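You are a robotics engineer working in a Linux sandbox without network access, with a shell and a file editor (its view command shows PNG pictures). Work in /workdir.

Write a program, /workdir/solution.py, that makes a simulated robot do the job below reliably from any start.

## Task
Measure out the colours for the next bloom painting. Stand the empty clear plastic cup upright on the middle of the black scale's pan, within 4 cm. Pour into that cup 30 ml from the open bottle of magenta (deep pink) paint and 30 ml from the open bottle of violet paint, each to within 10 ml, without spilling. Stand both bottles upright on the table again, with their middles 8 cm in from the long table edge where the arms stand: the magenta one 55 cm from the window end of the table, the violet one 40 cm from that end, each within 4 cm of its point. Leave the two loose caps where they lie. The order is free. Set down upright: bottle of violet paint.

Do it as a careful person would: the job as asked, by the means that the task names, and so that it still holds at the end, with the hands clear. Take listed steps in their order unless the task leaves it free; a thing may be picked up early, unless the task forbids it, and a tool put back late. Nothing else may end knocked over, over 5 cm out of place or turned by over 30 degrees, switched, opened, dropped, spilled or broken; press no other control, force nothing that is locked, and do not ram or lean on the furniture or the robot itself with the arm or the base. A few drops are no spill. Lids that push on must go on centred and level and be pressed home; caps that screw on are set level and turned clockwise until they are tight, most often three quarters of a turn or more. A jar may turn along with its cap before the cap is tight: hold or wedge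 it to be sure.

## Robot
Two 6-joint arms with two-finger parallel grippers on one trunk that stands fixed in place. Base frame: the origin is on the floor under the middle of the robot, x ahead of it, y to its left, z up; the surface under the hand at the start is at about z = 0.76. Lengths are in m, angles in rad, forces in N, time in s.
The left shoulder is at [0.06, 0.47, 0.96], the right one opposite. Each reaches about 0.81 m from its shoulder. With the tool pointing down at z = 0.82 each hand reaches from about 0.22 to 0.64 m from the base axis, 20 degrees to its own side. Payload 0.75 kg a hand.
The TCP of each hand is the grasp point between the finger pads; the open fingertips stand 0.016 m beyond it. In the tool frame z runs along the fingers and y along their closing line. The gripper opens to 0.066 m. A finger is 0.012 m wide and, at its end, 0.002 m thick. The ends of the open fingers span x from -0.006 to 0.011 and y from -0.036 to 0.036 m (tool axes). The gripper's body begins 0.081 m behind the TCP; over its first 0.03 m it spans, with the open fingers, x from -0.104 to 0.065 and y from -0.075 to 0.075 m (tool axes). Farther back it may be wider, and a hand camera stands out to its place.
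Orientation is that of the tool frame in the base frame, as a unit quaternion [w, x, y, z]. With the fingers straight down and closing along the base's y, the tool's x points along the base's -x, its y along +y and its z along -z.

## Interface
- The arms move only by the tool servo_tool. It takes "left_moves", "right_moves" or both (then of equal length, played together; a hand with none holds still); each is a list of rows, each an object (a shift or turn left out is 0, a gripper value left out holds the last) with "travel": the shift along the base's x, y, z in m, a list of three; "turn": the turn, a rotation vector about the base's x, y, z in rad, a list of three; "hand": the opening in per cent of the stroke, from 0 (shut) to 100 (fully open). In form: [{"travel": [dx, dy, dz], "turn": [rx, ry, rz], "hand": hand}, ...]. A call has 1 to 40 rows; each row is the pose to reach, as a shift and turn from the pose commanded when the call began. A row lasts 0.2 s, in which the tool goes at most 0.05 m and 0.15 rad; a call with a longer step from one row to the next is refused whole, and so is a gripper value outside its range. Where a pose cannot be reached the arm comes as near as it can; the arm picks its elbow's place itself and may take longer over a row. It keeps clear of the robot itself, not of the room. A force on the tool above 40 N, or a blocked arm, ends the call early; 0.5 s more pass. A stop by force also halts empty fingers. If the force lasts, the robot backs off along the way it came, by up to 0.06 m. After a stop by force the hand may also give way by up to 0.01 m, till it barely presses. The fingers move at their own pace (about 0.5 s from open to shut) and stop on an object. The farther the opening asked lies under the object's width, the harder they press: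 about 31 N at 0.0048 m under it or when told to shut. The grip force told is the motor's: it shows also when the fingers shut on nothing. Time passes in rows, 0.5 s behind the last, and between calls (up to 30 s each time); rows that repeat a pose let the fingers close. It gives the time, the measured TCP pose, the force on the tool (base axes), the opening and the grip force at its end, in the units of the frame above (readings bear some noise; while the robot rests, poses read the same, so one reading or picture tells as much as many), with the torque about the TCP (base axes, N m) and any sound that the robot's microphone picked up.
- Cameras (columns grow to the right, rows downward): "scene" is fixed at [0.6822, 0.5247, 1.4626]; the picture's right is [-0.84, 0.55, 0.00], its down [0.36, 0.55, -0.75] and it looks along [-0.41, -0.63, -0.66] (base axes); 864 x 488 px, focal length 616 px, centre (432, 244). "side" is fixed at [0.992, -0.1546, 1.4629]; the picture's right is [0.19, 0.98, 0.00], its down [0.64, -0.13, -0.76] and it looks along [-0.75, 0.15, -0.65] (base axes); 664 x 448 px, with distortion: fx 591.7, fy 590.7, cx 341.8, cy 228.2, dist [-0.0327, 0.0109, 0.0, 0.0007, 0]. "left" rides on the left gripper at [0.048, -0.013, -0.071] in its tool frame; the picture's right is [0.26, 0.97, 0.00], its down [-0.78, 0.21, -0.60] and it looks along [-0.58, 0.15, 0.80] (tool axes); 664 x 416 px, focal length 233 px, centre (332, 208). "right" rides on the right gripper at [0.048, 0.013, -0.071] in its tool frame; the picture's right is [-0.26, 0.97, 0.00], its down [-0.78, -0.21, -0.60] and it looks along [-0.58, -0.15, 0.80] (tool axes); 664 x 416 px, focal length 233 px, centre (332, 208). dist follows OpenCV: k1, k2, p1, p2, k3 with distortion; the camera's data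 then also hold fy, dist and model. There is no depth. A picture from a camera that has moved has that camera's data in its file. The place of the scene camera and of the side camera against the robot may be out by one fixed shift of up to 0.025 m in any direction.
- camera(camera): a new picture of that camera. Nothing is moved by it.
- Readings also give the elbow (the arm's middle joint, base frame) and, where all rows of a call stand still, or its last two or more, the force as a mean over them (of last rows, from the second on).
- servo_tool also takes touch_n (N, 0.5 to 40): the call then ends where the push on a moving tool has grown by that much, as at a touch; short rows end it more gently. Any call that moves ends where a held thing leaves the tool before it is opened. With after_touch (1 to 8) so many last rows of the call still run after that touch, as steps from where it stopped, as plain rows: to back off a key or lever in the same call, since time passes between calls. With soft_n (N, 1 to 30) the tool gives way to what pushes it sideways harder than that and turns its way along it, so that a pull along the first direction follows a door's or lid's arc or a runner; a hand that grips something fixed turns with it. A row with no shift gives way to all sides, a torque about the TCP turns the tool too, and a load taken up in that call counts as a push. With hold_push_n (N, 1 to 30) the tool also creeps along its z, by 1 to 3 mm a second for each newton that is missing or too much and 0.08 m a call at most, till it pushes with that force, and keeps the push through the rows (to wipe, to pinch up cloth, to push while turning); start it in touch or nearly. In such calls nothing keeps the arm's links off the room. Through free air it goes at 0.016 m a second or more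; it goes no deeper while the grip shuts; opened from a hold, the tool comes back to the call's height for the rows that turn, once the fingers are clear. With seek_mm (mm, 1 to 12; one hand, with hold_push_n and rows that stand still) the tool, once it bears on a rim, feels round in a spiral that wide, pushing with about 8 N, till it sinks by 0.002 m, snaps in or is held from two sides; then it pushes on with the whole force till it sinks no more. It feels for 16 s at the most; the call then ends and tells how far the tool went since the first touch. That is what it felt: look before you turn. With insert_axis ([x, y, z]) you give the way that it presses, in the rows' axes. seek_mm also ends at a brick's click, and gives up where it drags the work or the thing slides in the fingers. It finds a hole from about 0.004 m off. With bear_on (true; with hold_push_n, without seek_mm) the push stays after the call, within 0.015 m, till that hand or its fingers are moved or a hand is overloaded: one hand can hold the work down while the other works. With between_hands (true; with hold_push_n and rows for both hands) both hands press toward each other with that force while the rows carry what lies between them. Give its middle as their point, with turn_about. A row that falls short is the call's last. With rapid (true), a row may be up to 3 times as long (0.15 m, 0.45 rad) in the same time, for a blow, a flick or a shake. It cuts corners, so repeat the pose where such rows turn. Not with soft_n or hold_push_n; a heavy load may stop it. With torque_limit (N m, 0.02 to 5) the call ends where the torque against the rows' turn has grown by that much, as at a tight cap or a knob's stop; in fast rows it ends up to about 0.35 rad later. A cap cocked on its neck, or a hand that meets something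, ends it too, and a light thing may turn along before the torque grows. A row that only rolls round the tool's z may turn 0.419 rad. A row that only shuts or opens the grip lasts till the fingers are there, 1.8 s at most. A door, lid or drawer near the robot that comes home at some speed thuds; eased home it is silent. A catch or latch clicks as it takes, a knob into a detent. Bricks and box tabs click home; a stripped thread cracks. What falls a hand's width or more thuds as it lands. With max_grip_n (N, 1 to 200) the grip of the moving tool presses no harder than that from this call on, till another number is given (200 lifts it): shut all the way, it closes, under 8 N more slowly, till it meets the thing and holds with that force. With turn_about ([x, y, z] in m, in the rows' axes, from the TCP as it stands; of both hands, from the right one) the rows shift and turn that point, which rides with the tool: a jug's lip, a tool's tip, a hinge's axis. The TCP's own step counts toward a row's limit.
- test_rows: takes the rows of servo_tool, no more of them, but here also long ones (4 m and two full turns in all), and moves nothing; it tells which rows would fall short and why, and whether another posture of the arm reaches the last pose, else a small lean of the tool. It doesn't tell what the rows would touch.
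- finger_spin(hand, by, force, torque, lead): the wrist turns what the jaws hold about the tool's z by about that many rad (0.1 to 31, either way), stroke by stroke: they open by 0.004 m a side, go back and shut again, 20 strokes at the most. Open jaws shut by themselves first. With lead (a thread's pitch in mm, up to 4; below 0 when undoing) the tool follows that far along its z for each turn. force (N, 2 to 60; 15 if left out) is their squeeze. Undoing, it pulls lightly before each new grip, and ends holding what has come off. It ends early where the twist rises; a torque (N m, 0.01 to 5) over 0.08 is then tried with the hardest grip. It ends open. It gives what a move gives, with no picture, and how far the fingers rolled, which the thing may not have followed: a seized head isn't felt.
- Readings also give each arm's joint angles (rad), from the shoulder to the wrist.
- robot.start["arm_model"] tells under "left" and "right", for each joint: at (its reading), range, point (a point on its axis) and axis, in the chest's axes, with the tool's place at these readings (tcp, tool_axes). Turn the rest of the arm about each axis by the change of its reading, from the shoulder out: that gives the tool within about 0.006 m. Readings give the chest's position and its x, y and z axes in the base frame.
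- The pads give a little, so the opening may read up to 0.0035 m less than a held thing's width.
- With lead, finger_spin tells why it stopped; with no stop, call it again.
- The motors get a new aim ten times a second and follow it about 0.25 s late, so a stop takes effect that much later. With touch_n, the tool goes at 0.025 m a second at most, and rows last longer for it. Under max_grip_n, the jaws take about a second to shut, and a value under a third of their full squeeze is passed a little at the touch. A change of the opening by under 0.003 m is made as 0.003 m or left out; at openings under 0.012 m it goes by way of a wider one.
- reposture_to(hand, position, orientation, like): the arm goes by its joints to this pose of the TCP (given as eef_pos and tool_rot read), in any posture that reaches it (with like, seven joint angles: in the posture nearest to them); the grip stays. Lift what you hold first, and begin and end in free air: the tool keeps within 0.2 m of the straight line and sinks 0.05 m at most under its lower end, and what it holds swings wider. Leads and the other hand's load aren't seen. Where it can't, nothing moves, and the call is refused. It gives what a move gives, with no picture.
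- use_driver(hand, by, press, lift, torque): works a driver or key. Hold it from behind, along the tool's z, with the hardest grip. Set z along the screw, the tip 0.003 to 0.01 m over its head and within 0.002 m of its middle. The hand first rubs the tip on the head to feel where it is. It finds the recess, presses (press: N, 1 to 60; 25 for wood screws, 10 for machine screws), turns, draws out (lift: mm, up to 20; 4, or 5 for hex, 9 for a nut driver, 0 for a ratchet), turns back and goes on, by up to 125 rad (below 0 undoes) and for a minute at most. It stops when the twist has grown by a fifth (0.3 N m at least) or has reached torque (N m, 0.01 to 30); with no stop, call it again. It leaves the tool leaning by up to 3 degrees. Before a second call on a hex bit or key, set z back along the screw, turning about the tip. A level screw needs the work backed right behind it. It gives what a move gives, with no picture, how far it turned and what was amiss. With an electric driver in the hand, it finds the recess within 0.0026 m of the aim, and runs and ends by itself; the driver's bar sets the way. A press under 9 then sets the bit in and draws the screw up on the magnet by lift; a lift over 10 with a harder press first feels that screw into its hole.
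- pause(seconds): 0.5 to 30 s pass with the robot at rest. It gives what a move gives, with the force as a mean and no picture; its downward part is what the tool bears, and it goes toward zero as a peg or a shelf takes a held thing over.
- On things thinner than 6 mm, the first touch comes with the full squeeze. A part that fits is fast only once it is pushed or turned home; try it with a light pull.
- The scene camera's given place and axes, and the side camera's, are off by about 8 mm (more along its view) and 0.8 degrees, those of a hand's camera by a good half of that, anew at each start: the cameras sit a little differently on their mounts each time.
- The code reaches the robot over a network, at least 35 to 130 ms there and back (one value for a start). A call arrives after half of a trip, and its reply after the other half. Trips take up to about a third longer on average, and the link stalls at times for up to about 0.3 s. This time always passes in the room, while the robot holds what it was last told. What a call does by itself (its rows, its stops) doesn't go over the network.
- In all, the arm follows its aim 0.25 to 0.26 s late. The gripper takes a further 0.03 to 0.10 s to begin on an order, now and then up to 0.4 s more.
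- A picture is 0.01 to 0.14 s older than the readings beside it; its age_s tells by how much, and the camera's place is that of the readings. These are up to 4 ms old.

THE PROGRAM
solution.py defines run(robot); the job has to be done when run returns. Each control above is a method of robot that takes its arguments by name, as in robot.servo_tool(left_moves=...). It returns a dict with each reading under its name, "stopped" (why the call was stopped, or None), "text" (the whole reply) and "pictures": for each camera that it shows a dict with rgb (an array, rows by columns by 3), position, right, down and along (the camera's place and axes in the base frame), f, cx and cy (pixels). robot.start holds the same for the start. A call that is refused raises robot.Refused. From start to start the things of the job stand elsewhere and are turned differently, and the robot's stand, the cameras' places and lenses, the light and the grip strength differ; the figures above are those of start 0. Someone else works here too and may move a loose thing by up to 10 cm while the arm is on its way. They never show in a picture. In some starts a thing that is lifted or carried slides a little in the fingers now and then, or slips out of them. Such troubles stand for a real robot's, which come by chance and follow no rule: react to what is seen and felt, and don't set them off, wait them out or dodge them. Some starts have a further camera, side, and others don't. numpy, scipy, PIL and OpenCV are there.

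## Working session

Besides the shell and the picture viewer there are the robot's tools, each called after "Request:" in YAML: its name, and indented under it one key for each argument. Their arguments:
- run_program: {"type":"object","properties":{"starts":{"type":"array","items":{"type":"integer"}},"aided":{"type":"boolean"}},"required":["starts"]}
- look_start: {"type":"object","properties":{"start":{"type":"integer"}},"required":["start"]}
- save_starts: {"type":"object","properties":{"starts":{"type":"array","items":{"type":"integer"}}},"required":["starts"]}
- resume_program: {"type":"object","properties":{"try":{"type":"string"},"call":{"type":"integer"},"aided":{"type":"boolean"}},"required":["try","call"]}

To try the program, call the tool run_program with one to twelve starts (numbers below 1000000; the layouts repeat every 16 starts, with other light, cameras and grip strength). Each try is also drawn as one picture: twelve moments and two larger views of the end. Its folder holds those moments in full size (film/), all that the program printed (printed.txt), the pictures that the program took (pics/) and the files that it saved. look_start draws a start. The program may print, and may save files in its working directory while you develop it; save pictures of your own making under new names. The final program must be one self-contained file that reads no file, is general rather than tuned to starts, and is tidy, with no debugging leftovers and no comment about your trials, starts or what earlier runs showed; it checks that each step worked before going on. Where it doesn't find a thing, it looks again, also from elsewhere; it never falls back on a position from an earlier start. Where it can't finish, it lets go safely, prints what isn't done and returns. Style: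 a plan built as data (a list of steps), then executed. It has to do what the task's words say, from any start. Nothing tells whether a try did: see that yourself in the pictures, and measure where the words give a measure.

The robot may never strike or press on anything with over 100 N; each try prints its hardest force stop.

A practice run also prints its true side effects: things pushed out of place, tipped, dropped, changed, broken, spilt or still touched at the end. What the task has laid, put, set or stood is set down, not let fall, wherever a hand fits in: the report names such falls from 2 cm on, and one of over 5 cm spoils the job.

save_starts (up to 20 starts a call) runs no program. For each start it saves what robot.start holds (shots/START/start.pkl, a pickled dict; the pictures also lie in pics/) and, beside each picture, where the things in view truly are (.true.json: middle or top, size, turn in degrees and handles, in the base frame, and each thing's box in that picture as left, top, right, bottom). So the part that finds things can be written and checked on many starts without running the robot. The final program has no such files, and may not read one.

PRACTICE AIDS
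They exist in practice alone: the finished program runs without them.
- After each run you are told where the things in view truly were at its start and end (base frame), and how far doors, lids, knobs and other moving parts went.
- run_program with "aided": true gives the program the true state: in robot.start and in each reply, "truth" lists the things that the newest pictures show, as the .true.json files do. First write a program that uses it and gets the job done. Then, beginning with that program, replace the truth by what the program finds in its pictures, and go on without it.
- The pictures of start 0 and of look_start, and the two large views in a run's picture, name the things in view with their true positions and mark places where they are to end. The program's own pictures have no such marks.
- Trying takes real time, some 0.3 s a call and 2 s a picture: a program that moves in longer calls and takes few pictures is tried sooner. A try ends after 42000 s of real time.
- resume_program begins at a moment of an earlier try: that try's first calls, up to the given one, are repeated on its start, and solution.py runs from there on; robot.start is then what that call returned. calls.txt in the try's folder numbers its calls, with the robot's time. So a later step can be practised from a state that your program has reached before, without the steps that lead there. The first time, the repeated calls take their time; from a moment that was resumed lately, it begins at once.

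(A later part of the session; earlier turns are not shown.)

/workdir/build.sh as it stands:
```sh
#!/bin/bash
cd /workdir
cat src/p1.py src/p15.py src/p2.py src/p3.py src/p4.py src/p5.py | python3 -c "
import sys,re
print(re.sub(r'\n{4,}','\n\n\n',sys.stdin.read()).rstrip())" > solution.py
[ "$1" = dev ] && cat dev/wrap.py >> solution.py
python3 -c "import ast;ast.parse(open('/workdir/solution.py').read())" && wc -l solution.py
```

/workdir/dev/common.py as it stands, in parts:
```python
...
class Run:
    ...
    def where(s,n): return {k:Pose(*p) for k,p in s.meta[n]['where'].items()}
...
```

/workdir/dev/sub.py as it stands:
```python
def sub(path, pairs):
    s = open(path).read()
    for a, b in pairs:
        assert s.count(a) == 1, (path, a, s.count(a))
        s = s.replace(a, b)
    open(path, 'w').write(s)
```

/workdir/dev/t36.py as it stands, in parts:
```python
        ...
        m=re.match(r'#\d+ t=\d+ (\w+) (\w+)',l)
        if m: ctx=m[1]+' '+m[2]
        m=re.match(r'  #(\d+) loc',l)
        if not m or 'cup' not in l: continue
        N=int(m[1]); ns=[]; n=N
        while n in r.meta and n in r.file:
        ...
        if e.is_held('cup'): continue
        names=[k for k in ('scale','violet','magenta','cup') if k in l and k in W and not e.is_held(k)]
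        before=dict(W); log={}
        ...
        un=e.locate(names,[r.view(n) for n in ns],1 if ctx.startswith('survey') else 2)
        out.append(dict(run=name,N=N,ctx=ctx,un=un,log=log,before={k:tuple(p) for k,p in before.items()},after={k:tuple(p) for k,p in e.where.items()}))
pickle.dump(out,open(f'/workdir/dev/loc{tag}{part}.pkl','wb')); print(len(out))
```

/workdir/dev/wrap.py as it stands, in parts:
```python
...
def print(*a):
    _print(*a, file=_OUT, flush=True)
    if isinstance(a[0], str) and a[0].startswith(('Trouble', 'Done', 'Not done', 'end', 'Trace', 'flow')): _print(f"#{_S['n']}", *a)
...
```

```bash
cd /workdir && export OMP_NUM_THREADS=1 OPENBLAS_NUM_THREADS=1 && python3 - <<'E'
exec(open('dev/sub.py').read())
sub('dev/t36.py',[("ctx=''\n    for l","ctx=''; carry=None\n    for l"),
("        if m: ctx=m[1]+' '+m[2]\n","        if m:\n            ctx=m[1]+' '+m[2]\n            if ctx=='place cup': carry=None\n"),
("        names=[k","        if carry is not None: W['cup']=carry\n        names=[k"),
("        out.append(","        carry=e.where['cup'] if e.where['cup'].p[2]>.77 else None\n        out.append(")])
E
python3 dev/t36.py c 0 & python3 dev/t36.py c 1; wait; python3 dev/t37.py c | cut -c1-200; grep -n "cup" runs/023_start118/dev.txt | sed -n 12,30p | cut -c1-200
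```

```text
298
348
015_start11 236 pour magenta 6 [] [('scene', 0.57, [8, 0]), ('right', 0.74, [3, 1])]
019_start100 85 pour violet 8 [] [('side', 0.66, [-8, -13]), ('left', 0.82, [-2, -7])]
015_start21 384 place magenta 8 [] [('scene', 0.57, [-3, 11]), ('right', 0.93, [-2, -1])]
015_start85 272 pour magenta 17 [] [('right', 0.67, [13, 6])]
020_start116 71 pour violet 6 [] [('scene', 0.58, [-5, -8]), ('left', 0.96, [5, 0])]
021_start110 225 pour magenta 7 [] [('side', 0.64, [-3, 7]), ('right', 0.92, [3, 5])]
021_start110 230 pour magenta 7 [] [('side', 0.74, [1, -2]), ('right', 0.92, [2, 0])]
025_start131 254 place violet 9 [] [('side', 0.76, [14, 5]), ('left', 0.75, [-3, 1])]
596 [ 0.9  2.4  6.3 17.2] unseen 0 {4: 41, 3: 268, 2: 243, 1: 44} lone [1, 1, 1, 1, 1, 1, 1, 1, 1, 1, 1, 1, 2, 2, 2, 2, 2, 2, 2, 3, 3, 3, 4, 4, 4, 4, 4, 4, 4, 5, 5, 5, 6, 6, 6, 6, 8, 9, 10, 13, 13, 13
violet unseen 0 lone [1, 2, 2, 2, 2, 3, 3, 3, 3, 3, 3, 4, 4, 4, 4, 4, 4, 5, 5, 5, 6, 6]
magenta unseen 32 lone [1, 1, 1, 1, 1, 1, 1, 1, 1, 1, 1, 2, 2, 2, 2, 3, 3, 3, 3, 4, 4, 4, 4, 6, 6, 7, 8, 9, 12, 13]
spread [ 5.   13.   17.   41.39 65.  ]
20:  #37 fingers cup 0.61 [-6  3 -7] 3 open 0.0025 None None
24:  #54 loc scale [0.41  0.09  0.769] t0; violet [ 0.468 -0.224  0.834] t0; magenta [0.299 0.267 0.834] t0; cup [0.421 0.091 0.814] t0 
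35:  #73 loc scale [0.411 0.09  0.769] t0; magenta [0.299 0.266 0.834] t0; cup [0.421 0.089 0.814] t0 
38:  #80 loc scale [0.409 0.09  0.769] t0; cup [0.421 0.089 0.814] t0; violet [0.479 0.105 0.936] t42 
41:  #85 loc scale [0.409 0.089 0.769] t0; cup [0.421 0.088 0.814] t0; violet [0.494 0.109 0.921] t67 
44:  #90 loc scale [0.41  0.094 0.769] t0; cup [0.422 0.092 0.814] t0; violet [0.503 0.107 0.907] t64 
49:  #204 loc scale [0.409 0.09  0.769] t0; magenta [0.299 0.266 0.834] t0; cup [0.421 0.09  0.814] t0 
57:  #226 loc scale [0.411 0.091 0.769] t0; violet [ 0.337 -0.241  0.834] t0; magenta [0.3   0.267 0.834] t0; cup [0.422 0.091 0.814] t0 
67:  #252 loc scale [0.41  0.092 0.769] t0; magenta [0.335 0.258 0.834] t0; violet [ 0.335 -0.24   0.834] t0; cup [0.423 0.094 0.814] t0 
69:  #256 loc scale [0.41  0.092 0.769] t0; violet [ 0.335 -0.24   0.834] t0; magenta [0.335 0.258 0.834] t0; cup [0.421 0.091 0.814] t0 
81:  #274 loc scale [0.411 0.092 0.769] t0; violet [ 0.336 -0.241  0.834] t0; cup [0.421 0.091 0.814] t0 
84:  #281 loc scale [0.411 0.091 0.769] t0; cup [0.422 0.092 0.814] t0; magenta [0.528 0.06  0.932] t49 
87:  #286 loc scale [0.412 0.091 0.769] t0; cup [0.423 0.092 0.814] t0; magenta [0.496 0.057 0.9  ] t66 
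90:  #292 loc scale [0.412 0.091 0.769] t0; cup [0.423 0.092 0.814] t0; magenta [0.497 0.055 0.906] t66 
95:  #354 loc scale [0.411 0.092 0.769] t0; violet [ 0.337 -0.239  0.834] t0; cup [0.422 0.093 0.814] t0 
103:  #381 loc scale [0.41  0.091 0.769] t0; magenta [ 0.331 -0.097  0.834] t0; violet [ 0.335 -0.241  0.834] t0; cup [0.421 0.092 0.814] t0 
104:Done: 35 g of violet, 34 g of magenta in the cup.
```

```bash
cd /workdir && ./build.sh && awk 'length>120' solution.py; md5sum solution.py; cp solution.py dev/solution_034.py
```

```text
1557 solution.py
738ee0730a28da74e25728a67583f9f9  solution.py
```

Request:
run_program:
  starts: [318]

```text
start 318: the program ran to its end; ended at 233 s after 394 calls; force stops 0; side effects: none; picture: runs/034_start318/film.png
truly, at the start (base frame, m): mixing cup middle [0.487, 0.401, 0.796], turned -36.0 degrees; paint scale pan top [0.428, 0.103, 0.778], turned -90.0 degrees; bottle of magenta paint middle [0.482, 0.271, 0.834], turned -120.0 degrees; front of the table top [0.39, -0.17, 0.76], turned -90.0 degrees; bottle of violet paint middle [0.397, -0.176, 0.834], turned 68.0 degrees; paint scale tare button middle [0.324, 0.048, 0.779], slid to -0.0 (shut 0.0, open 0.002); paint scale middle [0.41, 0.103, 0.769], turned -90.0 degrees; spirit level middle [0.535, -0.277, 0.786], turned -90.0 degrees; lid middle [0.35, -0.35, 0.769], turned -90.0 degrees; lid middle [0.35, 0.4, 0.769], turned -90.0 degrees; sponge middle [0.66, -0.21, 0.776]
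truly, at the end (base frame, m): mixing cup middle [0.423, 0.109, 0.814], turned -77.0 degrees; paint scale pan top [0.428, 0.103, 0.778], turned -90.0 degrees; bottle of magenta paint middle [0.335, -0.089, 0.834], turned -150.0 degrees; front of the table top [0.39, -0.17, 0.76], turned -90.0 degrees; bottle of violet paint middle [0.341, -0.233, 0.834], turned 83.0 degrees; paint scale tare button middle [0.324, 0.048, 0.779], slid to -0.0 (shut 0.0, open 0.002); paint scale middle [0.41, 0.103, 0.769], turned -90.0 degrees; lid middle [0.35, -0.35, 0.769], turned -90.0 degrees; lid middle [0.35, 0.4, 0.769], turned -90.0 degrees; spirit level middle [0.535, -0.277, 0.786], turned -90.0 degrees
truly, parts that move: paint scale tare button slides from 0 (shut) to 2 (open) mm: -0 at the start, -0 to -0 on the way, -0 at the end; paint tray turns from 0 (shut) to 360 (open) degrees: 0 at the start, 0 to 0 on the way, 0 at the end; dial turns from 0 (shut) to 355 (open) degrees: 0 at the start, 0 to 0 on the way, 0 at the end; medium pump slides from 0 (shut) to 13 (open) mm: -0 at the start, -0 to -0 on the way, -0 at the end; blower switch slides from 0 (shut) to 14 (open) mm: 0 at the start, 0 to 0 on the way, 0 at the end
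Done: 36 g of violet, 34 g of magenta in the cup.
```

Request:
run_program:
  starts: [400,401,402,403,404,406,407,410,411,412,413,415]

```text
start 400: the program ran to its end; ended at 318 s after 436 calls; force stops 0; side effects: none; picture: runs/035_start400/film.png
truly, at the start (base frame, m): mixing cup middle [0.525, 0.169, 0.796], turned 78.0 degrees; paint scale pan top [0.37, 0.07, 0.778], turned -90.0 degrees; bottle of magenta paint middle [0.292, 0.25, 0.834], turned -90.0 degrees; front of the table top [0.39, -0.17, 0.76], turned -90.0 degrees; bottle of violet paint middle [0.381, -0.213, 0.834], turned -14.0 degrees; paint scale middle [0.352, 0.07, 0.769], turned -90.0 degrees; paint scale tare button middle [0.266, 0.015, 0.779], slid to -0.0 (shut 0.0, open 0.002); lid middle [0.35, 0.4, 0.769], turned -90.0 degrees; lid middle [0.35, -0.35, 0.769], turned -90.0 degrees; spirit level middle [0.477, -0.31, 0.786], turned -90.0 degrees
truly, at the end (base frame, m): mixing cup middle [0.384, 0.079, 0.814], turned 59.0 degrees; paint scale pan top [0.37, 0.07, 0.778], turned -90.0 degrees; bottle of magenta paint middle [0.338, -0.089, 0.834], turned -90.0 degrees; front of the table top [0.39, -0.17, 0.76], turned -90.0 degrees; bottle of violet paint middle [0.335, -0.235, 0.834], turned 18.0 degrees; lid middle [0.35, -0.35, 0.769], turned -90.0 degrees; lid middle [0.35, 0.4, 0.769], turned -90.0 degrees; spirit level middle [0.477, -0.31, 0.786], turned -90.0 degrees; paint scale middle [0.352, 0.07, 0.769], turned -90.0 degrees; paint scale tare button middle [0.266, 0.015, 0.779], slid to -0.0 (shut 0.0, open 0.002)
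truly, parts that move: paint scale tare button slides from 0 (shut) to 2 (open) mm: -0 at the start, -0 to -0 on the way, -0 at the end; dial turns from 0 (shut) to 355 (open) degrees: 0 at the start, 0 to 0 on the way, 0 at the end; medium pump slides from 0 (shut) to 13 (open) mm: -0 at the start, -0 to -0 on the way, -0 at the end; blower switch slides from 0 (shut) to 14 (open) mm: 0 at the start, 0 to 0 on the way, 0 at the end; paint tray turns from 0 (shut) to 360 (open) degrees: 0 at the start, 0 to 0 on the way, 0 at the end
Trouble: cannot see the bottle over the cup on the pan.
Done: 33 g of violet, 35 g of magenta in the cup.

start 401: the program ran to its end; ended at 252 s after 377 calls; force stops 0; side effects: none; picture: runs/035_start401/film.png
truly, at the start (base frame, m): mixing cup middle [0.371, 0.276, 0.796], turned -84.0 degrees; paint scale pan top [0.428, 0.109, 0.778], turned -90.0 degrees; bottle of magenta paint middle [0.42, 0.384, 0.834], turned -99.0 degrees; front of the table top [0.39, -0.17, 0.76], turned -90.0 degrees; bottle of violet paint middle [0.446, -0.071, 0.834], turned -151.0 degrees; paint scale tare button middle [0.324, 0.054, 0.779], slid to -0.0 (shut 0.0, open 0.002); lid middle [0.35, 0.4, 0.769], turned -90.0 degrees; paint scale middle [0.41, 0.109, 0.769], turned -90.0 degrees; lid middle [0.35, -0.35, 0.769], turned -90.0 degrees
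truly, at the end (base frame, m): mixing cup middle [0.427, 0.111, 0.814], turned -84.0 degrees; paint scale pan top [0.428, 0.109, 0.778], turned -90.0 degrees; bottle of magenta paint middle [0.342, -0.093, 0.834], turned -138.0 degrees; front of the table top [0.39, -0.17, 0.76], turned -90.0 degrees; bottle of violet paint middle [0.339, -0.231, 0.834], turned -138.0 degrees; paint scale tare button middle [0.324, 0.054, 0.779], slid to -0.0 (shut 0.0, open 0.002); lid middle [0.35, -0.35, 0.769], turned -90.0 degrees; paint scale middle [0.41, 0.109, 0.769], turned -90.0 degrees; lid middle [0.35, 0.4, 0.769], turned -90.0 degrees; spirit level middle [0.535, -0.271, 0.786], turned -90.0 degrees
truly, parts that move: paint scale tare button slides from 0 (shut) to 2 (open) mm: -0 at the start, -0 to -0 on the way, -0 at the end; dial turns from 0 (shut) to 355 (open) degrees: 0 at the start, 0 to 0 on the way, 0 at the end; blower switch slides from 0 (shut) to 14 (open) mm: 0 at the start, 0 to 0 on the way, 0 at the end; paint tray turns from 0 (shut) to 360 (open) degrees: 0 at the start, 0 to 0 on the way, 0 at the end; medium pump slides from 0 (shut) to 13 (open) mm: -0 at the start, -0 to -0 on the way, -0 at the end
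Done: 36 g of violet, 34 g of magenta in the cup.

start 402: the program ran to its end; ended at 246 s after 357 calls; force stops 0; side effects: none; picture: runs/035_start402/film.png
truly, at the start (base frame, m): mixing cup middle [0.438, 0.222, 0.796], turned -170.0 degrees; paint scale pan top [0.407, 0.07, 0.778], turned -90.0 degrees; bottle of magenta paint middle [0.263, 0.259, 0.834], turned 25.0 degrees; front of the table top [0.34, -0.17, 0.76], turned -90.0 degrees; bottle of violet paint middle [0.432, -0.181, 0.834], turned -27.0 degrees; paint scale tare button middle [0.303, 0.015, 0.779], slid to -0.0 (shut 0.0, open 0.002); paint scale middle [0.389, 0.07, 0.769], turned -90.0 degrees; lid middle [0.3, 0.4, 0.769], turned -90.0 degrees; lid middle [0.3, -0.35, 0.769], turned -90.0 degrees; spirit level middle [0.514, -0.31, 0.786], turned -90.0 degrees; sponge middle [0.61, -0.21, 0.776]
truly, at the end (base frame, m): mixing cup middle [0.406, 0.071, 0.814], turned -177.0 degrees; paint scale pan top [0.407, 0.07, 0.778], turned -90.0 degrees; bottle of magenta paint middle [0.285, -0.098, 0.834], turned 32.0 degrees; front of the table top [0.34, -0.17, 0.76], turned -90.0 degrees; bottle of violet paint middle [0.285, -0.241, 0.834], turned -19.0 degrees; lid middle [0.3, -0.35, 0.769], turned -90.0 degrees; paint scale middle [0.389, 0.07, 0.769], turned -90.0 degrees; paint scale tare button middle [0.303, 0.015, 0.779], slid to -0.0 (shut 0.0, open 0.002); lid middle [0.3, 0.4, 0.769], turned -90.0 degrees; spirit level middle [0.514, -0.31, 0.786], turned -90.0 degrees
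truly, parts that move: paint scale tare button slides from 0 (shut) to 2 (open) mm: -0 at the start, -0 to -0 on the way, -0 at the end; dial turns from 0 (shut) to 355 (open) degrees: 0 at the start, 0 to 0 on the way, 0 at the end; blower switch slides from 0 (shut) to 14 (open) mm: 0 at the start, 0 to 0 on the way, 0 at the end; medium pump slides from 0 (shut) to 13 (open) mm: -0 at the start, -0 to -0 on the way, -0 at the end; gas knob of the torch turns from 0 (shut) to 90 (open) degrees: 0 at the start, 0 to 0 on the way, 0 at the end; paint tray turns from 0 (shut) to 360 (open) degrees: 0 at the start, 0 to 0 on the way, 0 at the end
Done: 33 g of violet, 34 g of magenta in the cup.

start 403: the program ran to its end; ended at 245 s after 375 calls; force stops 0; side effects: none; picture: runs/035_start403/film.png
truly, at the start (base frame, m): mixing cup middle [0.416, 0.318, 0.796], turned 83.0 degrees; paint scale pan top [0.428, 0.103, 0.778], turned -90.0 degrees; bottle of magenta paint middle [0.296, 0.318, 0.834], turned -73.0 degrees; front of the table top [0.39, -0.17, 0.76], turned -90.0 degrees; bottle of violet paint middle [0.415, -0.127, 0.834], turned 161.0 degrees; paint scale tare button middle [0.324, 0.048, 0.779], slid to -0.0 (shut 0.0, open 0.002); paint scale middle [0.41, 0.103, 0.769], turned -90.0 degrees; spirit level middle [0.535, -0.277, 0.786], turned -90.0 degrees; lid middle [0.35, 0.4, 0.769], turned -90.0 degrees; lid middle [0.35, -0.35, 0.769], turned -90.0 degrees; sponge middle [0.66, -0.21, 0.776]
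truly, at the end (base frame, m): mixing cup middle [0.432, 0.105, 0.814], turned 58.0 degrees; paint scale pan top [0.428, 0.103, 0.778], turned -90.0 degrees; bottle of magenta paint middle [0.337, -0.089, 0.834], turned -85.0 degrees; front of the table top [0.39, -0.17, 0.76], turned -90.0 degrees; bottle of violet paint middle [0.328, -0.231, 0.834], turned 109.0 degrees; paint scale tare button middle [0.324, 0.048, 0.779], slid to -0.0 (shut 0.0, open 0.002); lid middle [0.35, -0.35, 0.769], turned -90.0 degrees; paint scale middle [0.41, 0.103, 0.769], turned -90.0 degrees; lid middle [0.35, 0.4, 0.769], turned -90.0 degrees; spirit level middle [0.535, -0.277, 0.786], turned -90.0 degrees
truly, parts that move: paint scale tare button slides from 0 (shut) to 2 (open) mm: -0 at the start, -0 to -0 on the way, -0 at the end; paint tray turns from 0 (shut) to 360 (open) degrees: 0 at the start, 0 to 0 on the way, 0 at the end; dial turns from 0 (shut) to 355 (open) degrees: 0 at the start, 0 to 0 on the way, 0 at the end
Done: 36 g of violet, 34 g of magenta in the cup.

start 404: the program ran to its end; ended at 242 s after 389 calls; force stops 0; side effects: none; picture: runs/035_start404/film.png
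truly, at the start (base frame, m): mixing cup middle [0.438, 0.212, 0.796], turned 96.0 degrees; paint scale pan top [0.333, 0.07, 0.778], turned -90.0 degrees; bottle of magenta paint middle [0.352, 0.333, 0.834], turned -67.0 degrees; front of the table top [0.34, -0.17, 0.76], turned -90.0 degrees; bottle of violet paint middle [0.367, -0.23, 0.834], turned 59.0 degrees; paint scale tare button middle [0.229, 0.015, 0.779], slid to -0.0 (shut 0.0, open 0.002); paint scale middle [0.315, 0.07, 0.769], turned -90.0 degrees; lid middle [0.3, 0.4, 0.769], turned -90.0 degrees; spirit level middle [0.44, -0.31, 0.786], turned -90.0 degrees; lid middle [0.3, -0.35, 0.769], turned -90.0 degrees
truly, at the end (base frame, m): mixing cup middle [0.331, 0.078, 0.814], turned 69.0 degrees; paint scale pan top [0.333, 0.07, 0.778], turned -90.0 degrees; bottle of magenta paint middle [0.289, -0.086, 0.834], turned -105.0 degrees; front of the table top [0.34, -0.17, 0.76], turned -90.0 degrees; bottle of violet paint middle [0.287, -0.229, 0.834], turned 75.0 degrees; lid middle [0.3, -0.35, 0.769], turned -90.0 degrees; paint scale middle [0.315, 0.07, 0.769], turned -90.0 degrees; spirit level middle [0.44, -0.31, 0.786], turned -90.0 degrees; lid middle [0.3, 0.4, 0.769], turned -90.0 degrees; paint scale tare button middle [0.229, 0.015, 0.779], slid to -0.0 (shut 0.0, open 0.002)
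truly, parts that move: paint scale tare button slides from 0 (shut) to 2 (open) mm: -0 at the start, -0 to -0 on the way, -0 at the end; paint tray turns from 0 (shut) to 360 (open) degrees: 0 at the start, 0 to 0 on the way, 0 at the end; medium pump slides from 0 (shut) to 13 (open) mm: -0 at the start, -0 to -0 on the way, -0 at the end; dial turns from 0 (shut) to 355 (open) degrees: 0 at the start, 0 to 0 on the way, 0 at the end; blower switch slides from 0 (shut) to 14 (open) mm: 0 at the start, 0 to 0 on the way, 0 at the end; gas knob of the torch turns from 0 (shut) to 90 (open) degrees: 0 at the start, 0 to 0 on the way, 0 at the end; igniter of the torch slides from 0 (shut) to 4 (open) mm: -0 at the start, -0 to -0 on the way, -0 at the end
Done: 36 g of violet, 35 g of magenta in the cup.

start 406: the program ran to its end; ended at 281 s after 372 calls; force stops 0; side effects: none; picture: runs/035_start406/film.png
truly, at the start (base frame, m): mixing cup middle [0.411, 0.298, 0.796], turned -91.0 degrees; paint scale pan top [0.428, 0.101, 0.778], turned -90.0 degrees; bottle of magenta paint middle [0.302, 0.279, 0.834], turned -96.0 degrees; front of the table top [0.39, -0.17, 0.76], turned -90.0 degrees; bottle of violet paint middle [0.468, -0.217, 0.834], turned -86.0 degrees; paint scale tare button middle [0.324, 0.046, 0.779], slid to -0.0 (shut 0.0, open 0.002); paint scale middle [0.41, 0.101, 0.769], turned -90.0 degrees; spirit level middle [0.535, -0.279, 0.786], turned -90.0 degrees; lid middle [0.35, -0.35, 0.769], turned -90.0 degrees; lid middle [0.35, 0.4, 0.769], turned -90.0 degrees; sponge middle [0.66, -0.21, 0.776]
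truly, at the end (base frame, m): mixing cup middle [0.419, 0.112, 0.814], turned -116.0 degrees; paint scale pan top [0.428, 0.101, 0.778], turned -90.0 degrees; bottle of magenta paint middle [0.336, -0.089, 0.834], turned -108.0 degrees; front of the table top [0.39, -0.17, 0.76], turned -90.0 degrees; bottle of violet paint middle [0.337, -0.227, 0.834], turned -62.0 degrees; paint scale tare button middle [0.324, 0.046, 0.779], slid to -0.0 (shut 0.0, open 0.002); paint scale middle [0.41, 0.101, 0.769], turned -90.0 degrees; lid middle [0.35, -0.35, 0.769], turned -90.0 degrees; lid middle [0.35, 0.4, 0.769], turned -90.0 degrees; spirit level middle [0.535, -0.279, 0.786], turned -90.0 degrees
truly, parts that move: paint scale tare button slides from 0 (shut) to 2 (open) mm: -0 at the start, -0 to -0 on the way, -0 at the end; paint tray turns from 0 (shut) to 360 (open) degrees: 0 at the start, 0 to 0 on the way, 0 at the end; medium pump slides from 0 (shut) to 13 (open) mm: -0 at the start, -0 to -0 on the way, -0 at the end; dial turns from 0 (shut) to 355 (open) degrees: 0 at the start, 0 to 0 on the way, 0 at the end; blower switch slides from 0 (shut) to 14 (open) mm: 0 at the start, 0 to 0 on the way, 0 at the end; gas knob of the torch turns from 0 (shut) to 90 (open) degrees: 0 at the start, 0 to 0 on the way, 0 at the end
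Done: 35 g of violet, 33 g of magenta in the cup.

start 407: the program ran to its end; ended at 306 s after 423 calls; force stops 0; side effects: none; picture: runs/035_start407/film.png
truly, at the start (base frame, m): mixing cup middle [0.513, 0.265, 0.796], turned -173.0 degrees; paint scale pan top [0.428, 0.127, 0.778], turned -90.0 degrees; bottle of magenta paint middle [0.445, 0.38, 0.834], turned 115.0 degrees; front of the table top [0.39, -0.17, 0.76], turned -90.0 degrees; bottle of violet paint middle [0.413, -0.137, 0.834], turned -178.0 degrees; paint scale tare button middle [0.324, 0.072, 0.779], slid to -0.0 (shut 0.0, open 0.002); paint scale middle [0.41, 0.127, 0.769], turned -90.0 degrees; spirit level middle [0.535, -0.253, 0.786], turned -90.0 degrees; lid middle [0.35, -0.35, 0.769], turned -90.0 degrees; lid middle [0.35, 0.4, 0.769], turned -90.0 degrees; sponge middle [0.66, -0.21, 0.776]
truly, at the end (base frame, m): mixing cup middle [0.424, 0.128, 0.814], turned 174.0 degrees; paint scale pan top [0.428, 0.127, 0.778], turned -90.0 degrees; bottle of magenta paint middle [0.329, -0.092, 0.834], turned 76.0 degrees; front of the table top [0.39, -0.17, 0.76], turned -90.0 degrees; bottle of violet paint middle [0.326, -0.237, 0.834], turned 60.0 degrees; lid middle [0.35, -0.35, 0.769], turned -90.0 degrees; lid middle [0.35, 0.4, 0.769], turned -90.0 degrees; spirit level middle [0.535, -0.253, 0.786], turned -90.0 degrees; paint scale middle [0.41, 0.127, 0.769], turned -90.0 degrees; paint scale tare button middle [0.324, 0.072, 0.779], slid to -0.0 (shut 0.0, open 0.002)
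truly, parts that move: paint scale tare button slides from 0 (shut) to 2 (open) mm: -0 at the start, -0 to -0 on the way, -0 at the end; paint tray turns from 0 (shut) to 360 (open) degrees: 0 at the start, 0 to 0 on the way, 0 at the end; dial turns from 0 (shut) to 355 (open) degrees: 0 at the start, 0 to 0 on the way, 0 at the end; medium pump slides from 0 (shut) to 13 (open) mm: -0 at the start, -0 to -0 on the way, -0 at the end; blower switch slides from 0 (shut) to 14 (open) mm: 0 at the start, 0 to 0 on the way, 0 at the end
Trouble: the left arm stopped short: stopped in row 8 (left hand): the held thing left the tool; the commanded pose is now the measured one.
Done: 34 g of violet, 34 g of magenta in the cup.

start 410: the program ran to its end; ended at 279 s after 423 calls; force stops 0; side effects: none; picture: runs/035_start410/film.png
truly, at the start (base frame, m): mixing cup middle [0.483, 0.334, 0.796], turned 27.0 degrees; paint scale pan top [0.428, 0.106, 0.778], turned -90.0 degrees; bottle of magenta paint middle [0.292, 0.341, 0.834], turned 175.0 degrees; front of the table top [0.39, -0.17, 0.76], turned -90.0 degrees; bottle of violet paint middle [0.442, -0.101, 0.834], turned 152.0 degrees; paint scale tare button middle [0.324, 0.051, 0.779], slid to -0.0 (shut 0.0, open 0.002); paint scale middle [0.41, 0.106, 0.769], turned -90.0 degrees; spirit level middle [0.535, -0.274, 0.786], turned -90.0 degrees; lid middle [0.35, -0.35, 0.769], turned -90.0 degrees; lid middle [0.35, 0.4, 0.769], turned -90.0 degrees; sponge middle [0.66, -0.21, 0.776]
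truly, at the end (base frame, m): mixing cup middle [0.431, 0.115, 0.814], turned -29.0 degrees; paint scale pan top [0.428, 0.106, 0.778], turned -90.0 degrees; bottle of magenta paint middle [0.321, -0.087, 0.834], turned 169.0 degrees; front of the table top [0.39, -0.17, 0.76], turned -90.0 degrees; bottle of violet paint middle [0.338, -0.235, 0.834], turned 99.0 degrees; lid middle [0.35, -0.35, 0.769], turned -90.0 degrees; lid middle [0.35, 0.4, 0.769], turned -90.0 degrees; spirit level middle [0.535, -0.274, 0.786], turned -90.0 degrees; paint scale middle [0.41, 0.106, 0.769], turned -90.0 degrees; paint scale tare button middle [0.324, 0.051, 0.779], slid to -0.0 (shut 0.0, open 0.002)
truly, parts that move: paint scale tare button slides from 0 (shut) to 2 (open) mm: -0 at the start, -0 to -0 on the way, -0 at the end; paint tray turns from 0 (shut) to 360 (open) degrees: 0 at the start, 0 to 0 on the way, 0 at the end; dial turns from 0 (shut) to 355 (open) degrees: 0 at the start, 0 to 0 on the way, 0 at the end; medium pump slides from 0 (shut) to 13 (open) mm: -0 at the start, -0 to -0 on the way, -0 at the end; blower switch slides from 0 (shut) to 14 (open) mm: 0 at the start, 0 to 0 on the way, 0 at the end
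Trouble: the cup is not where it was.
Done: 35 g of violet, 33 g of magenta in the cup.

start 411: the program ran to its end; ended at 236 s after 422 calls; force stops 0; side effects: none; picture: runs/035_start411/film.png
truly, at the start (base frame, m): mixing cup middle [0.525, 0.343, 0.796], turned 1.0 degrees; paint scale pan top [0.428, 0.114, 0.778], turned -90.0 degrees; bottle of magenta paint middle [0.386, 0.324, 0.834], turned 101.0 degrees; front of the table top [0.39, -0.17, 0.76], turned -90.0 degrees; bottle of violet paint middle [0.444, -0.192, 0.834], turned -162.0 degrees; paint scale tare button middle [0.324, 0.059, 0.779], slid to -0.0 (shut 0.0, open 0.002); paint scale middle [0.41, 0.114, 0.769], turned -90.0 degrees; spirit level middle [0.535, -0.266, 0.786], turned -90.0 degrees; lid middle [0.35, -0.35, 0.769], turned -90.0 degrees; lid middle [0.35, 0.4, 0.769], turned -90.0 degrees; sponge middle [0.66, -0.21, 0.776]
truly, at the end (base frame, m): mixing cup middle [0.422, 0.115, 0.814], turned -33.0 degrees; paint scale pan top [0.428, 0.114, 0.778], turned -90.0 degrees; bottle of magenta paint middle [0.341, -0.092, 0.834], turned 69.0 degrees; front of the table top [0.39, -0.17, 0.76], turned -90.0 degrees; bottle of violet paint middle [0.34, -0.242, 0.834], turned 93.0 degrees; paint scale tare button middle [0.324, 0.059, 0.779], slid to -0.0 (shut 0.0, open 0.002); lid middle [0.35, -0.35, 0.769], turned -90.0 degrees; paint scale middle [0.41, 0.114, 0.769], turned -90.0 degrees; lid middle [0.35, 0.4, 0.769], turned -90.0 degrees; spirit level middle [0.535, -0.266, 0.786], turned -90.0 degrees
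truly, parts that move: paint scale tare button slides from 0 (shut) to 2 (open) mm: -0 at the start, -0 to -0 on the way, -0 at the end; paint tray turns from 0 (shut) to 360 (open) degrees: 0 at the start, 0 to 0 on the way, 0 at the end; medium pump slides from 0 (shut) to 13 (open) mm: -0 at the start, -0 to -0 on the way, -0 at the end; dial turns from 0 (shut) to 355 (open) degrees: 0 at the start, 0 to 0 on the way, 0 at the end; blower switch slides from 0 (shut) to 14 (open) mm: 0 at the start, 0 to 0 on the way, 0 at the end
Done: 36 g of violet, 34 g of magenta in the cup.

start 412: the program ran to its end; ended at 191 s after 311 calls; force stops 0; side effects: violet bottle tipped; violet bottle is still touched; picture: runs/035_start412/film.png
truly, at the start (base frame, m): mixing cup middle [0.484, 0.293, 0.796], turned 99.0 degrees; paint scale pan top [0.463, 0.07, 0.778], turned -90.0 degrees; bottle of magenta paint middle [0.379, 0.228, 0.834], turned -146.0 degrees; front of the table top [0.39, -0.17, 0.76], turned -90.0 degrees; bottle of violet paint middle [0.443, -0.103, 0.834], turned 66.0 degrees; paint scale middle [0.445, 0.07, 0.769], turned -90.0 degrees; paint scale tare button middle [0.359, 0.015, 0.779], slid to -0.0 (shut 0.0, open 0.002); lid middle [0.35, 0.4, 0.769], turned -90.0 degrees; lid middle [0.35, -0.35, 0.769], turned -90.0 degrees
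truly, at the end (base frame, m): mixing cup middle [0.46, 0.08, 0.814], turned 80.0 degrees; paint scale pan top [0.463, 0.07, 0.778], turned -90.0 degrees; bottle of magenta paint middle [0.379, 0.228, 0.834], turned -146.0 degrees; front of the table top [0.39, -0.17, 0.76], turned -90.0 degrees; bottle of violet paint middle [0.549, 0.075, 1.158], turned 86.0 degrees; lid middle [0.35, 0.4, 0.769], turned -90.0 degrees; paint scale tare button middle [0.359, 0.015, 0.779], slid to -0.0 (shut 0.0, open 0.002); paint scale middle [0.445, 0.07, 0.769], turned -90.0 degrees
truly, parts that move: paint scale tare button slides from 0 (shut) to 2 (open) mm: -0 at the start, -0 to -0 on the way, -0 at the end; paint tray turns from 0 (shut) to 360 (open) degrees: 0 at the start, 0 to 0 on the way, 0 at the end; dial turns from 0 (shut) to 355 (open) degrees: 0 at the start, 0 to 0 on the way, 0 at the end; medium pump slides from 0 (shut) to 13 (open) mm: -0 at the start, -0 to -0 on the way, -0 at the end; gas knob of the torch turns from 0 (shut) to 90 (open) degrees: 0 at the start, 0 to 0 on the way, 0 at the end
Trouble: there is no room to set the violet down.
Trouble: the right hand still holds the violet.
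Trouble: the right hand still holds the violet.
Trouble: the right hand still holds the violet.
Trouble: the right hand still holds the violet.
Trouble: the right hand still holds the violet.
Trouble: the right hand still holds the violet.
Trouble: the right hand still holds the violet.
Trouble: the right hand still holds the violet.
Trouble: the right hand still holds the violet.
Trouble: the right hand still holds the violet.
Trouble: the right hand still holds the violet.
Not done: pick the violet, place the violet, pick the magenta, pour the magenta, place the magenta

start 413: the program ran to its end; ended at 241 s after 370 calls; force stops 0; side effects: none; picture: runs/035_start413/film.png
truly, at the start (base frame, m): mixing cup middle [0.458, 0.366, 0.796], turned -82.0 degrees; paint scale pan top [0.386, 0.07, 0.778], turned -90.0 degrees; bottle of magenta paint middle [0.338, 0.257, 0.834], turned -94.0 degrees; front of the table top [0.39, -0.17, 0.76], turned -90.0 degrees; bottle of violet paint middle [0.384, -0.167, 0.834], turned -37.0 degrees; paint scale tare button middle [0.282, 0.015, 0.779], slid to -0.0 (shut 0.0, open 0.002); lid middle [0.35, 0.4, 0.769], turned -90.0 degrees; paint scale middle [0.368, 0.07, 0.769], turned -90.0 degrees; lid middle [0.35, -0.35, 0.769], turned -90.0 degrees; spirit level middle [0.493, -0.31, 0.786], turned -90.0 degrees
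truly, at the end (base frame, m): mixing cup middle [0.387, 0.071, 0.814], turned -118.0 degrees; paint scale pan top [0.386, 0.07, 0.778], turned -90.0 degrees; bottle of magenta paint middle [0.335, -0.09, 0.834], turned 172.0 degrees; front of the table top [0.39, -0.17, 0.76], turned -90.0 degrees; bottle of violet paint middle [0.332, -0.231, 0.834], turned -29.0 degrees; lid middle [0.35, -0.35, 0.769], turned -90.0 degrees; paint scale middle [0.368, 0.07, 0.769], turned -90.0 degrees; paint scale tare button middle [0.282, 0.015, 0.779], slid to -0.0 (shut 0.0, open 0.002); lid middle [0.35, 0.4, 0.769], turned -90.0 degrees; spirit level middle [0.493, -0.31, 0.786], turned -90.0 degrees
truly, parts that move: paint scale tare button slides from 0 (shut) to 2 (open) mm: -0 at the start, -0 to -0 on the way, -0 at the end; paint tray turns from 0 (shut) to 360 (open) degrees: 0 at the start, 0 to 0 on the way, 0 at the end; dial turns from 0 (shut) to 355 (open) degrees: 0 at the start, 0 to 0 on the way, 0 at the end; medium pump slides from 0 (shut) to 13 (open) mm: -0 at the start, -0 to -0 on the way, -0 at the end; blower switch slides from 0 (shut) to 14 (open) mm: 0 at the start, 0 to 0 on the way, 0 at the end
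Done: 34 g of violet, 35 g of magenta in the cup.

start 415: the program ran to its end; ended at 301 s after 482 calls; force stops 0; side effects: none; picture: runs/035_start415/film.png
truly, at the start (base frame, m): mixing cup middle [0.471, 0.309, 0.796], turned 33.0 degrees; paint scale pan top [0.428, 0.038, 0.778], turned -90.0 degrees; bottle of magenta paint middle [0.367, 0.274, 0.834], turned -71.0 degrees; front of the table top [0.39, -0.17, 0.76], turned -90.0 degrees; bottle of violet paint middle [0.366, -0.165, 0.834], turned 174.0 degrees; paint scale tare button middle [0.324, -0.017, 0.779], slid to -0.0 (shut 0.0, open 0.002); paint scale middle [0.41, 0.038, 0.769], turned -90.0 degrees; lid middle [0.35, -0.35, 0.769], turned -90.0 degrees; lid middle [0.35, 0.4, 0.769], turned -90.0 degrees; spirit level middle [0.535, -0.342, 0.786], turned -90.0 degrees; sponge middle [0.66, -0.21, 0.776]
truly, at the end (base frame, m): mixing cup middle [0.437, 0.039, 0.814], turned 2.0 degrees; paint scale pan top [0.428, 0.038, 0.778], turned -90.0 degrees; bottle of magenta paint middle [0.334, -0.102, 0.834], turned -100.0 degrees; front of the table top [0.39, -0.17, 0.76], turned -90.0 degrees; bottle of violet paint middle [0.335, -0.245, 0.834], turned -177.0 degrees; lid middle [0.35, -0.35, 0.769], turned -90.0 degrees; lid middle [0.35, 0.4, 0.769], turned -90.0 degrees; spirit level middle [0.535, -0.342, 0.786], turned -90.0 degrees; paint scale tare button middle [0.324, -0.017, 0.779], slid to -0.0 (shut 0.0, open 0.002); paint scale middle [0.41, 0.038, 0.769], turned -90.0 degrees
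truly, parts that move: paint scale tare button slides from 0 (shut) to 2 (open) mm: -0 at the start, -0 to -0 on the way, -0 at the end; paint tray turns from 0 (shut) to 360 (open) degrees: 0 at the start, 0 to 0 on the way, 0 at the end; dial turns from 0 (shut) to 355 (open) degrees: 0 at the start, 0 to 0 on the way, 0 at the end; medium pump slides from 0 (shut) to 13 (open) mm: -0 at the start, -0 to -0 on the way, -0 at the end; blower switch slides from 0 (shut) to 14 (open) mm: 0 at the start, 0 to 0 on the way, 0 at the end; gas knob of the torch turns from 0 (shut) to 90 (open) degrees: 0 at the start, 0 to 0 on the way, 0 at the end; igniter of the torch slides from 0 (shut) to 4 (open) mm: -0 at the start, -0 to -0 on the way, -0 at the end
Trouble: cannot see the bottle over the cup on the pan.
Done: 36 g of violet, 34 g of magenta in the cup.
```

```bash
cd /workdir; python3 - <<'E'
import re
for st in (412,400,415,407):
    L=[l.split() for l in open(f'runs/035_start{st}/calls.txt') if re.match(r'\d',l)]
    print(st,re.sub(r'c{9,}','c..',''.join({'camera':'c','servo_tool':'S','pause':f' P{n} '}.get(k,'R') for n,t,_,k,*r in L)))
E
ls runs/035_start412/pics | grep png | awk -F_ '{print $1"_"$2}' | sort -n | tail -75 | head -25 | tr '\n' ' '
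```

```text
412 ccRSRSSccccccccScScScScScSccccSccccSccccSSSSSSSSSccccSSSRScScScScScSccccScSccccSccccc P86 c P88 c P90 cScScScScScScScScScScScScScScScSc..Sc..Sc..S P202 c P204 c P206 cScccS P213  P214 ScccSccc P223  P224 ScccSccc P233  P234 ScccSccc P243  P244 ScccSccc P253  P254 ScccSccc P263  P264 ScccSccc P273  P274 ScccSccc P283  P284 ScccSccc P293  P294 ScccSccc P303  P304 S P306  P307 S P309  P310 S
400 ccRSRSSccccccccScScScScScSccccSccccSccccSSSSSSSSccccSSSRScScScScScSccccScSccccSccccS P85  P86 ScccSSccccSccccSSSSSSSSSRSccccccccSRScScScScScSccccScSccccSccccc P151 c P153 c P155 cScScScScScScScScScScScScScSc..Sc..SccS P259 c P261 c P263 cScccSSccccSccccSSSSSSSSccccSRSSRScScScScScSccccScSccccSccccSccccc P330 c P332 c P334 cScScScScScScScScScScScScScScScScScScScScSc..S P400 c P402 c P404 cScccSSccccSSccccSSSSSSSSSRScccc
415 ccRSRSSccccccccScScScScScSccccSccccSccccSSSSSSSSccccSSSRScScScScScScSccccScSccccSccccSSccccc P93 c P95 c P97 cScScScScScScScScScScScScScScSc..Sc..S P190 c P192 c P194 cScccSSccccSccccSSSSSSSccccSRSSSRScScScScScSccccScSccccS P251 ScccSSccccSccccSSSSSSSS P275 SRSccccccccSRScScScScScSccccScSccccSccccc P317 c P319 c P321 cScScScScScScScScScScScScScScScScSc..Sc..Sc..S P447 c P449 c P451 cScccSSccccSccccSSSSSSSSSRScccc
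407 ccRSRSSccccccccScScScScScSccccSccccSccccSSSSSSSSSccccSSSRScScScScScSccccScSccccSccccc P86 c P88 c P90 cScScScScScScScScScScScScScScSc..Sc..SccS P194 c P196 c P198 cScccSSccccSccccSSSSSSSccccSSRSSSRScScScScScS P244 SSSSSSSRSRS P256 SccccccccSSRScScScScScSccccScSccccSccccc P297 c P299 c P301 cScScScScScScScScScScScScScScScScSc..S P389 c P391 c P393 cScccSSccccSccccSSSSSSSSRScccc
199_left.png 200_left.png 201_left.png 202_left.png 203_left.png 204_left.png 205_left.png 206_left.png 207_left.png 208_left.png 209_left.png 210_left.png 211_left.png 212_left.png 213_left.png 217_left.png 219_left.png 221_left.png 224_scene.png 225_side.png 226_left.png 232_scene.png 233_side.png 234_left.png 236_scene.png 
```

View /workdir/runs/035_start412/film.png

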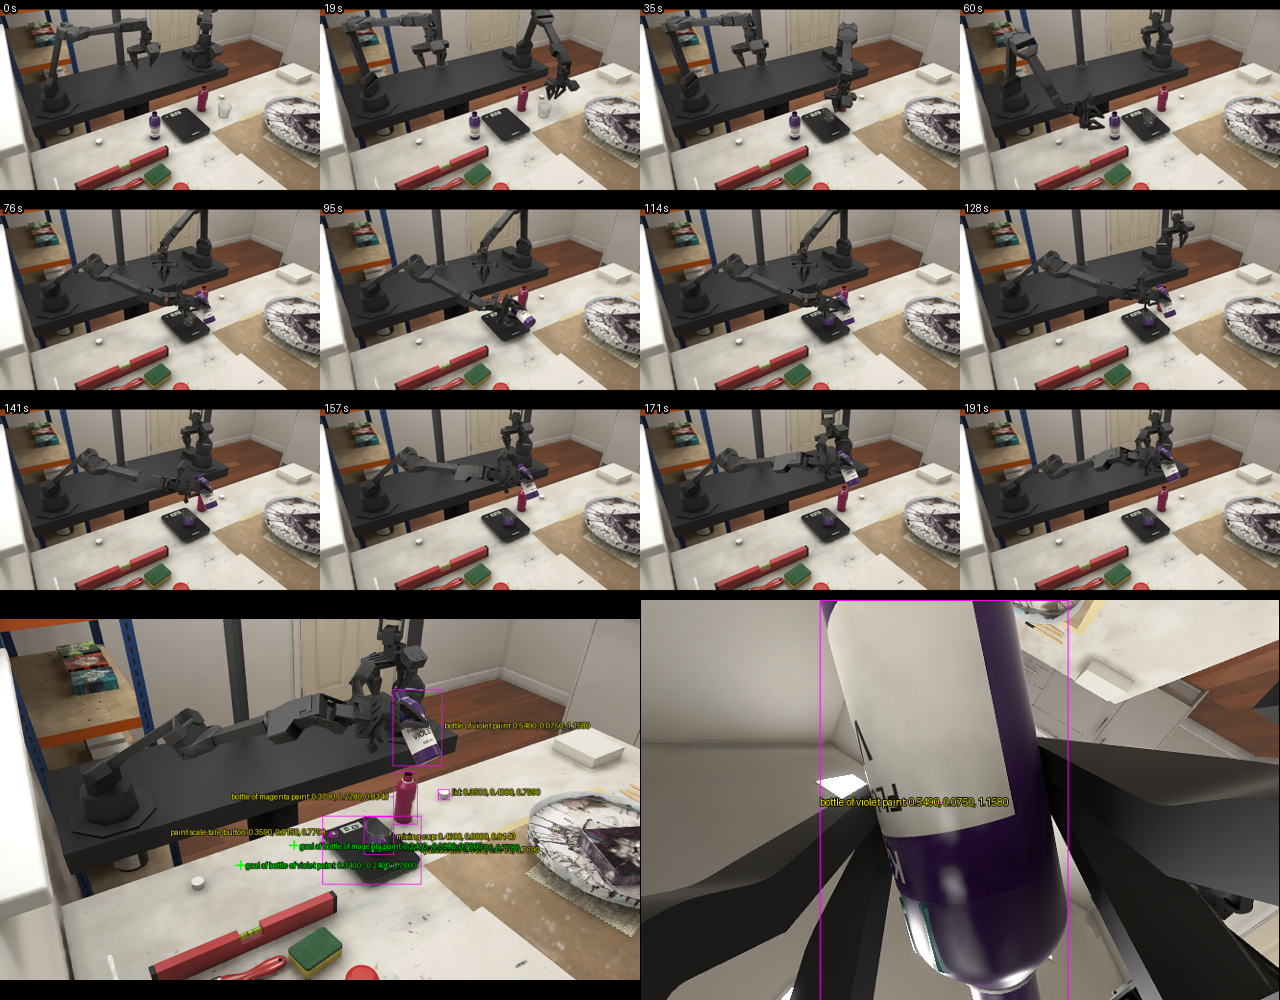

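```bash
cd /workdir && export OMP_NUM_THREADS=1 OPENBLAS_NUM_THREADS=1 && ls runs/035_start412/pics | grep png | sort -n | awk -F_ '$1>=55 && $1<=100' | tr '\n' ' '; sed -n 1,25p dev/t10.py | cut -c1-220; python3 -c "
import json;print(json.load(open('runs/035_start412/pics/224_scene.json')).keys())"
```

```text
055_scene.png 056_side.png 057_left.png 058_right.png 065_right.png 068_right.png 070_right.png 072_right.png 075_right.png 077_right.png 078_scene.png 079_side.png 080_left.png 082_right.png 085_right.png 086_scene.png 087_side.png 088_left.png 090_right.png 091_scene.png 092_side.png 093_left.png 094_left.png 096_left.png 098_left.png 100_left.png # offline planner test with a perfect kinematic robot
exec(open('/workdir/dev/common.py').read())
def setq(j,h,q):
    t=forward(h,q); j.readings[h+'_joint angles']=np.insert(q,2,0); j.readings[h+'_eef_pos']=t.p; j.readings[h+'_tool_rot']=np.roll(Rotation.from_matrix(t.R).as_quat(),1)
def follow(self,path,pace=1,opening=None):
    if not np.isfinite(path).all() or np.abs(np.diff(path,axis=0)).max()>1: raise Trouble('follow')
    setq(J,self.hand,path[-1]); self.goal=path[-1]
    if opening is not None: J.readings[self.hand+'_opening']=opening*.00066
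Arm.follow=follow; Arm.reposture=lambda s,q:setq(J,s.hand,q)
def grip(s,o,f=0): J.readings[s.hand+'_opening']=o*.00066 if o else (.003 if s.load=='cup' else .05)
Arm.grip=grip
Arm.touch_down=lambda s,h:s.line(shifted(s.pose,-UP*h))
between_fingers=lambda v,n,g,p:(1,g)
class FR:
    def __init__(s,i): s.start=start(i)
def trial(i,seed=None,verbose=True):
    global J
    J=Job(FR(i)); T=truth(i); J.where.update({k:v for k,v in T.items() if k!='table'}); J.eyes.corner=T['table']; log=[]
    log.append('')
    if seed is not None:
        r=np.random.default_rng(seed)
        for _ in range(999):
            n=r.choice(['cup','violet','magenta']); a=r.uniform(0,6.3); p=shifted(T[n],r.uniform(.04,.1)*np.array([np.cos(a),np.sin(a),0]))
            if p.p[0]>T['table'].p[0]+.03 and J.eyes.inside_scale(p)<-.04 and all(np.linalg.norm(p.p-T[m].p)>.075 for m in('cup','violet','magenta') if m!=n): break
        J.where[n]=p; log.append(f'moved {n} {p.p[:2]}')
dict_keys(['position', 'right', 'down', 'along', 'f', 'cx', 'cy', 'age_s'])
```

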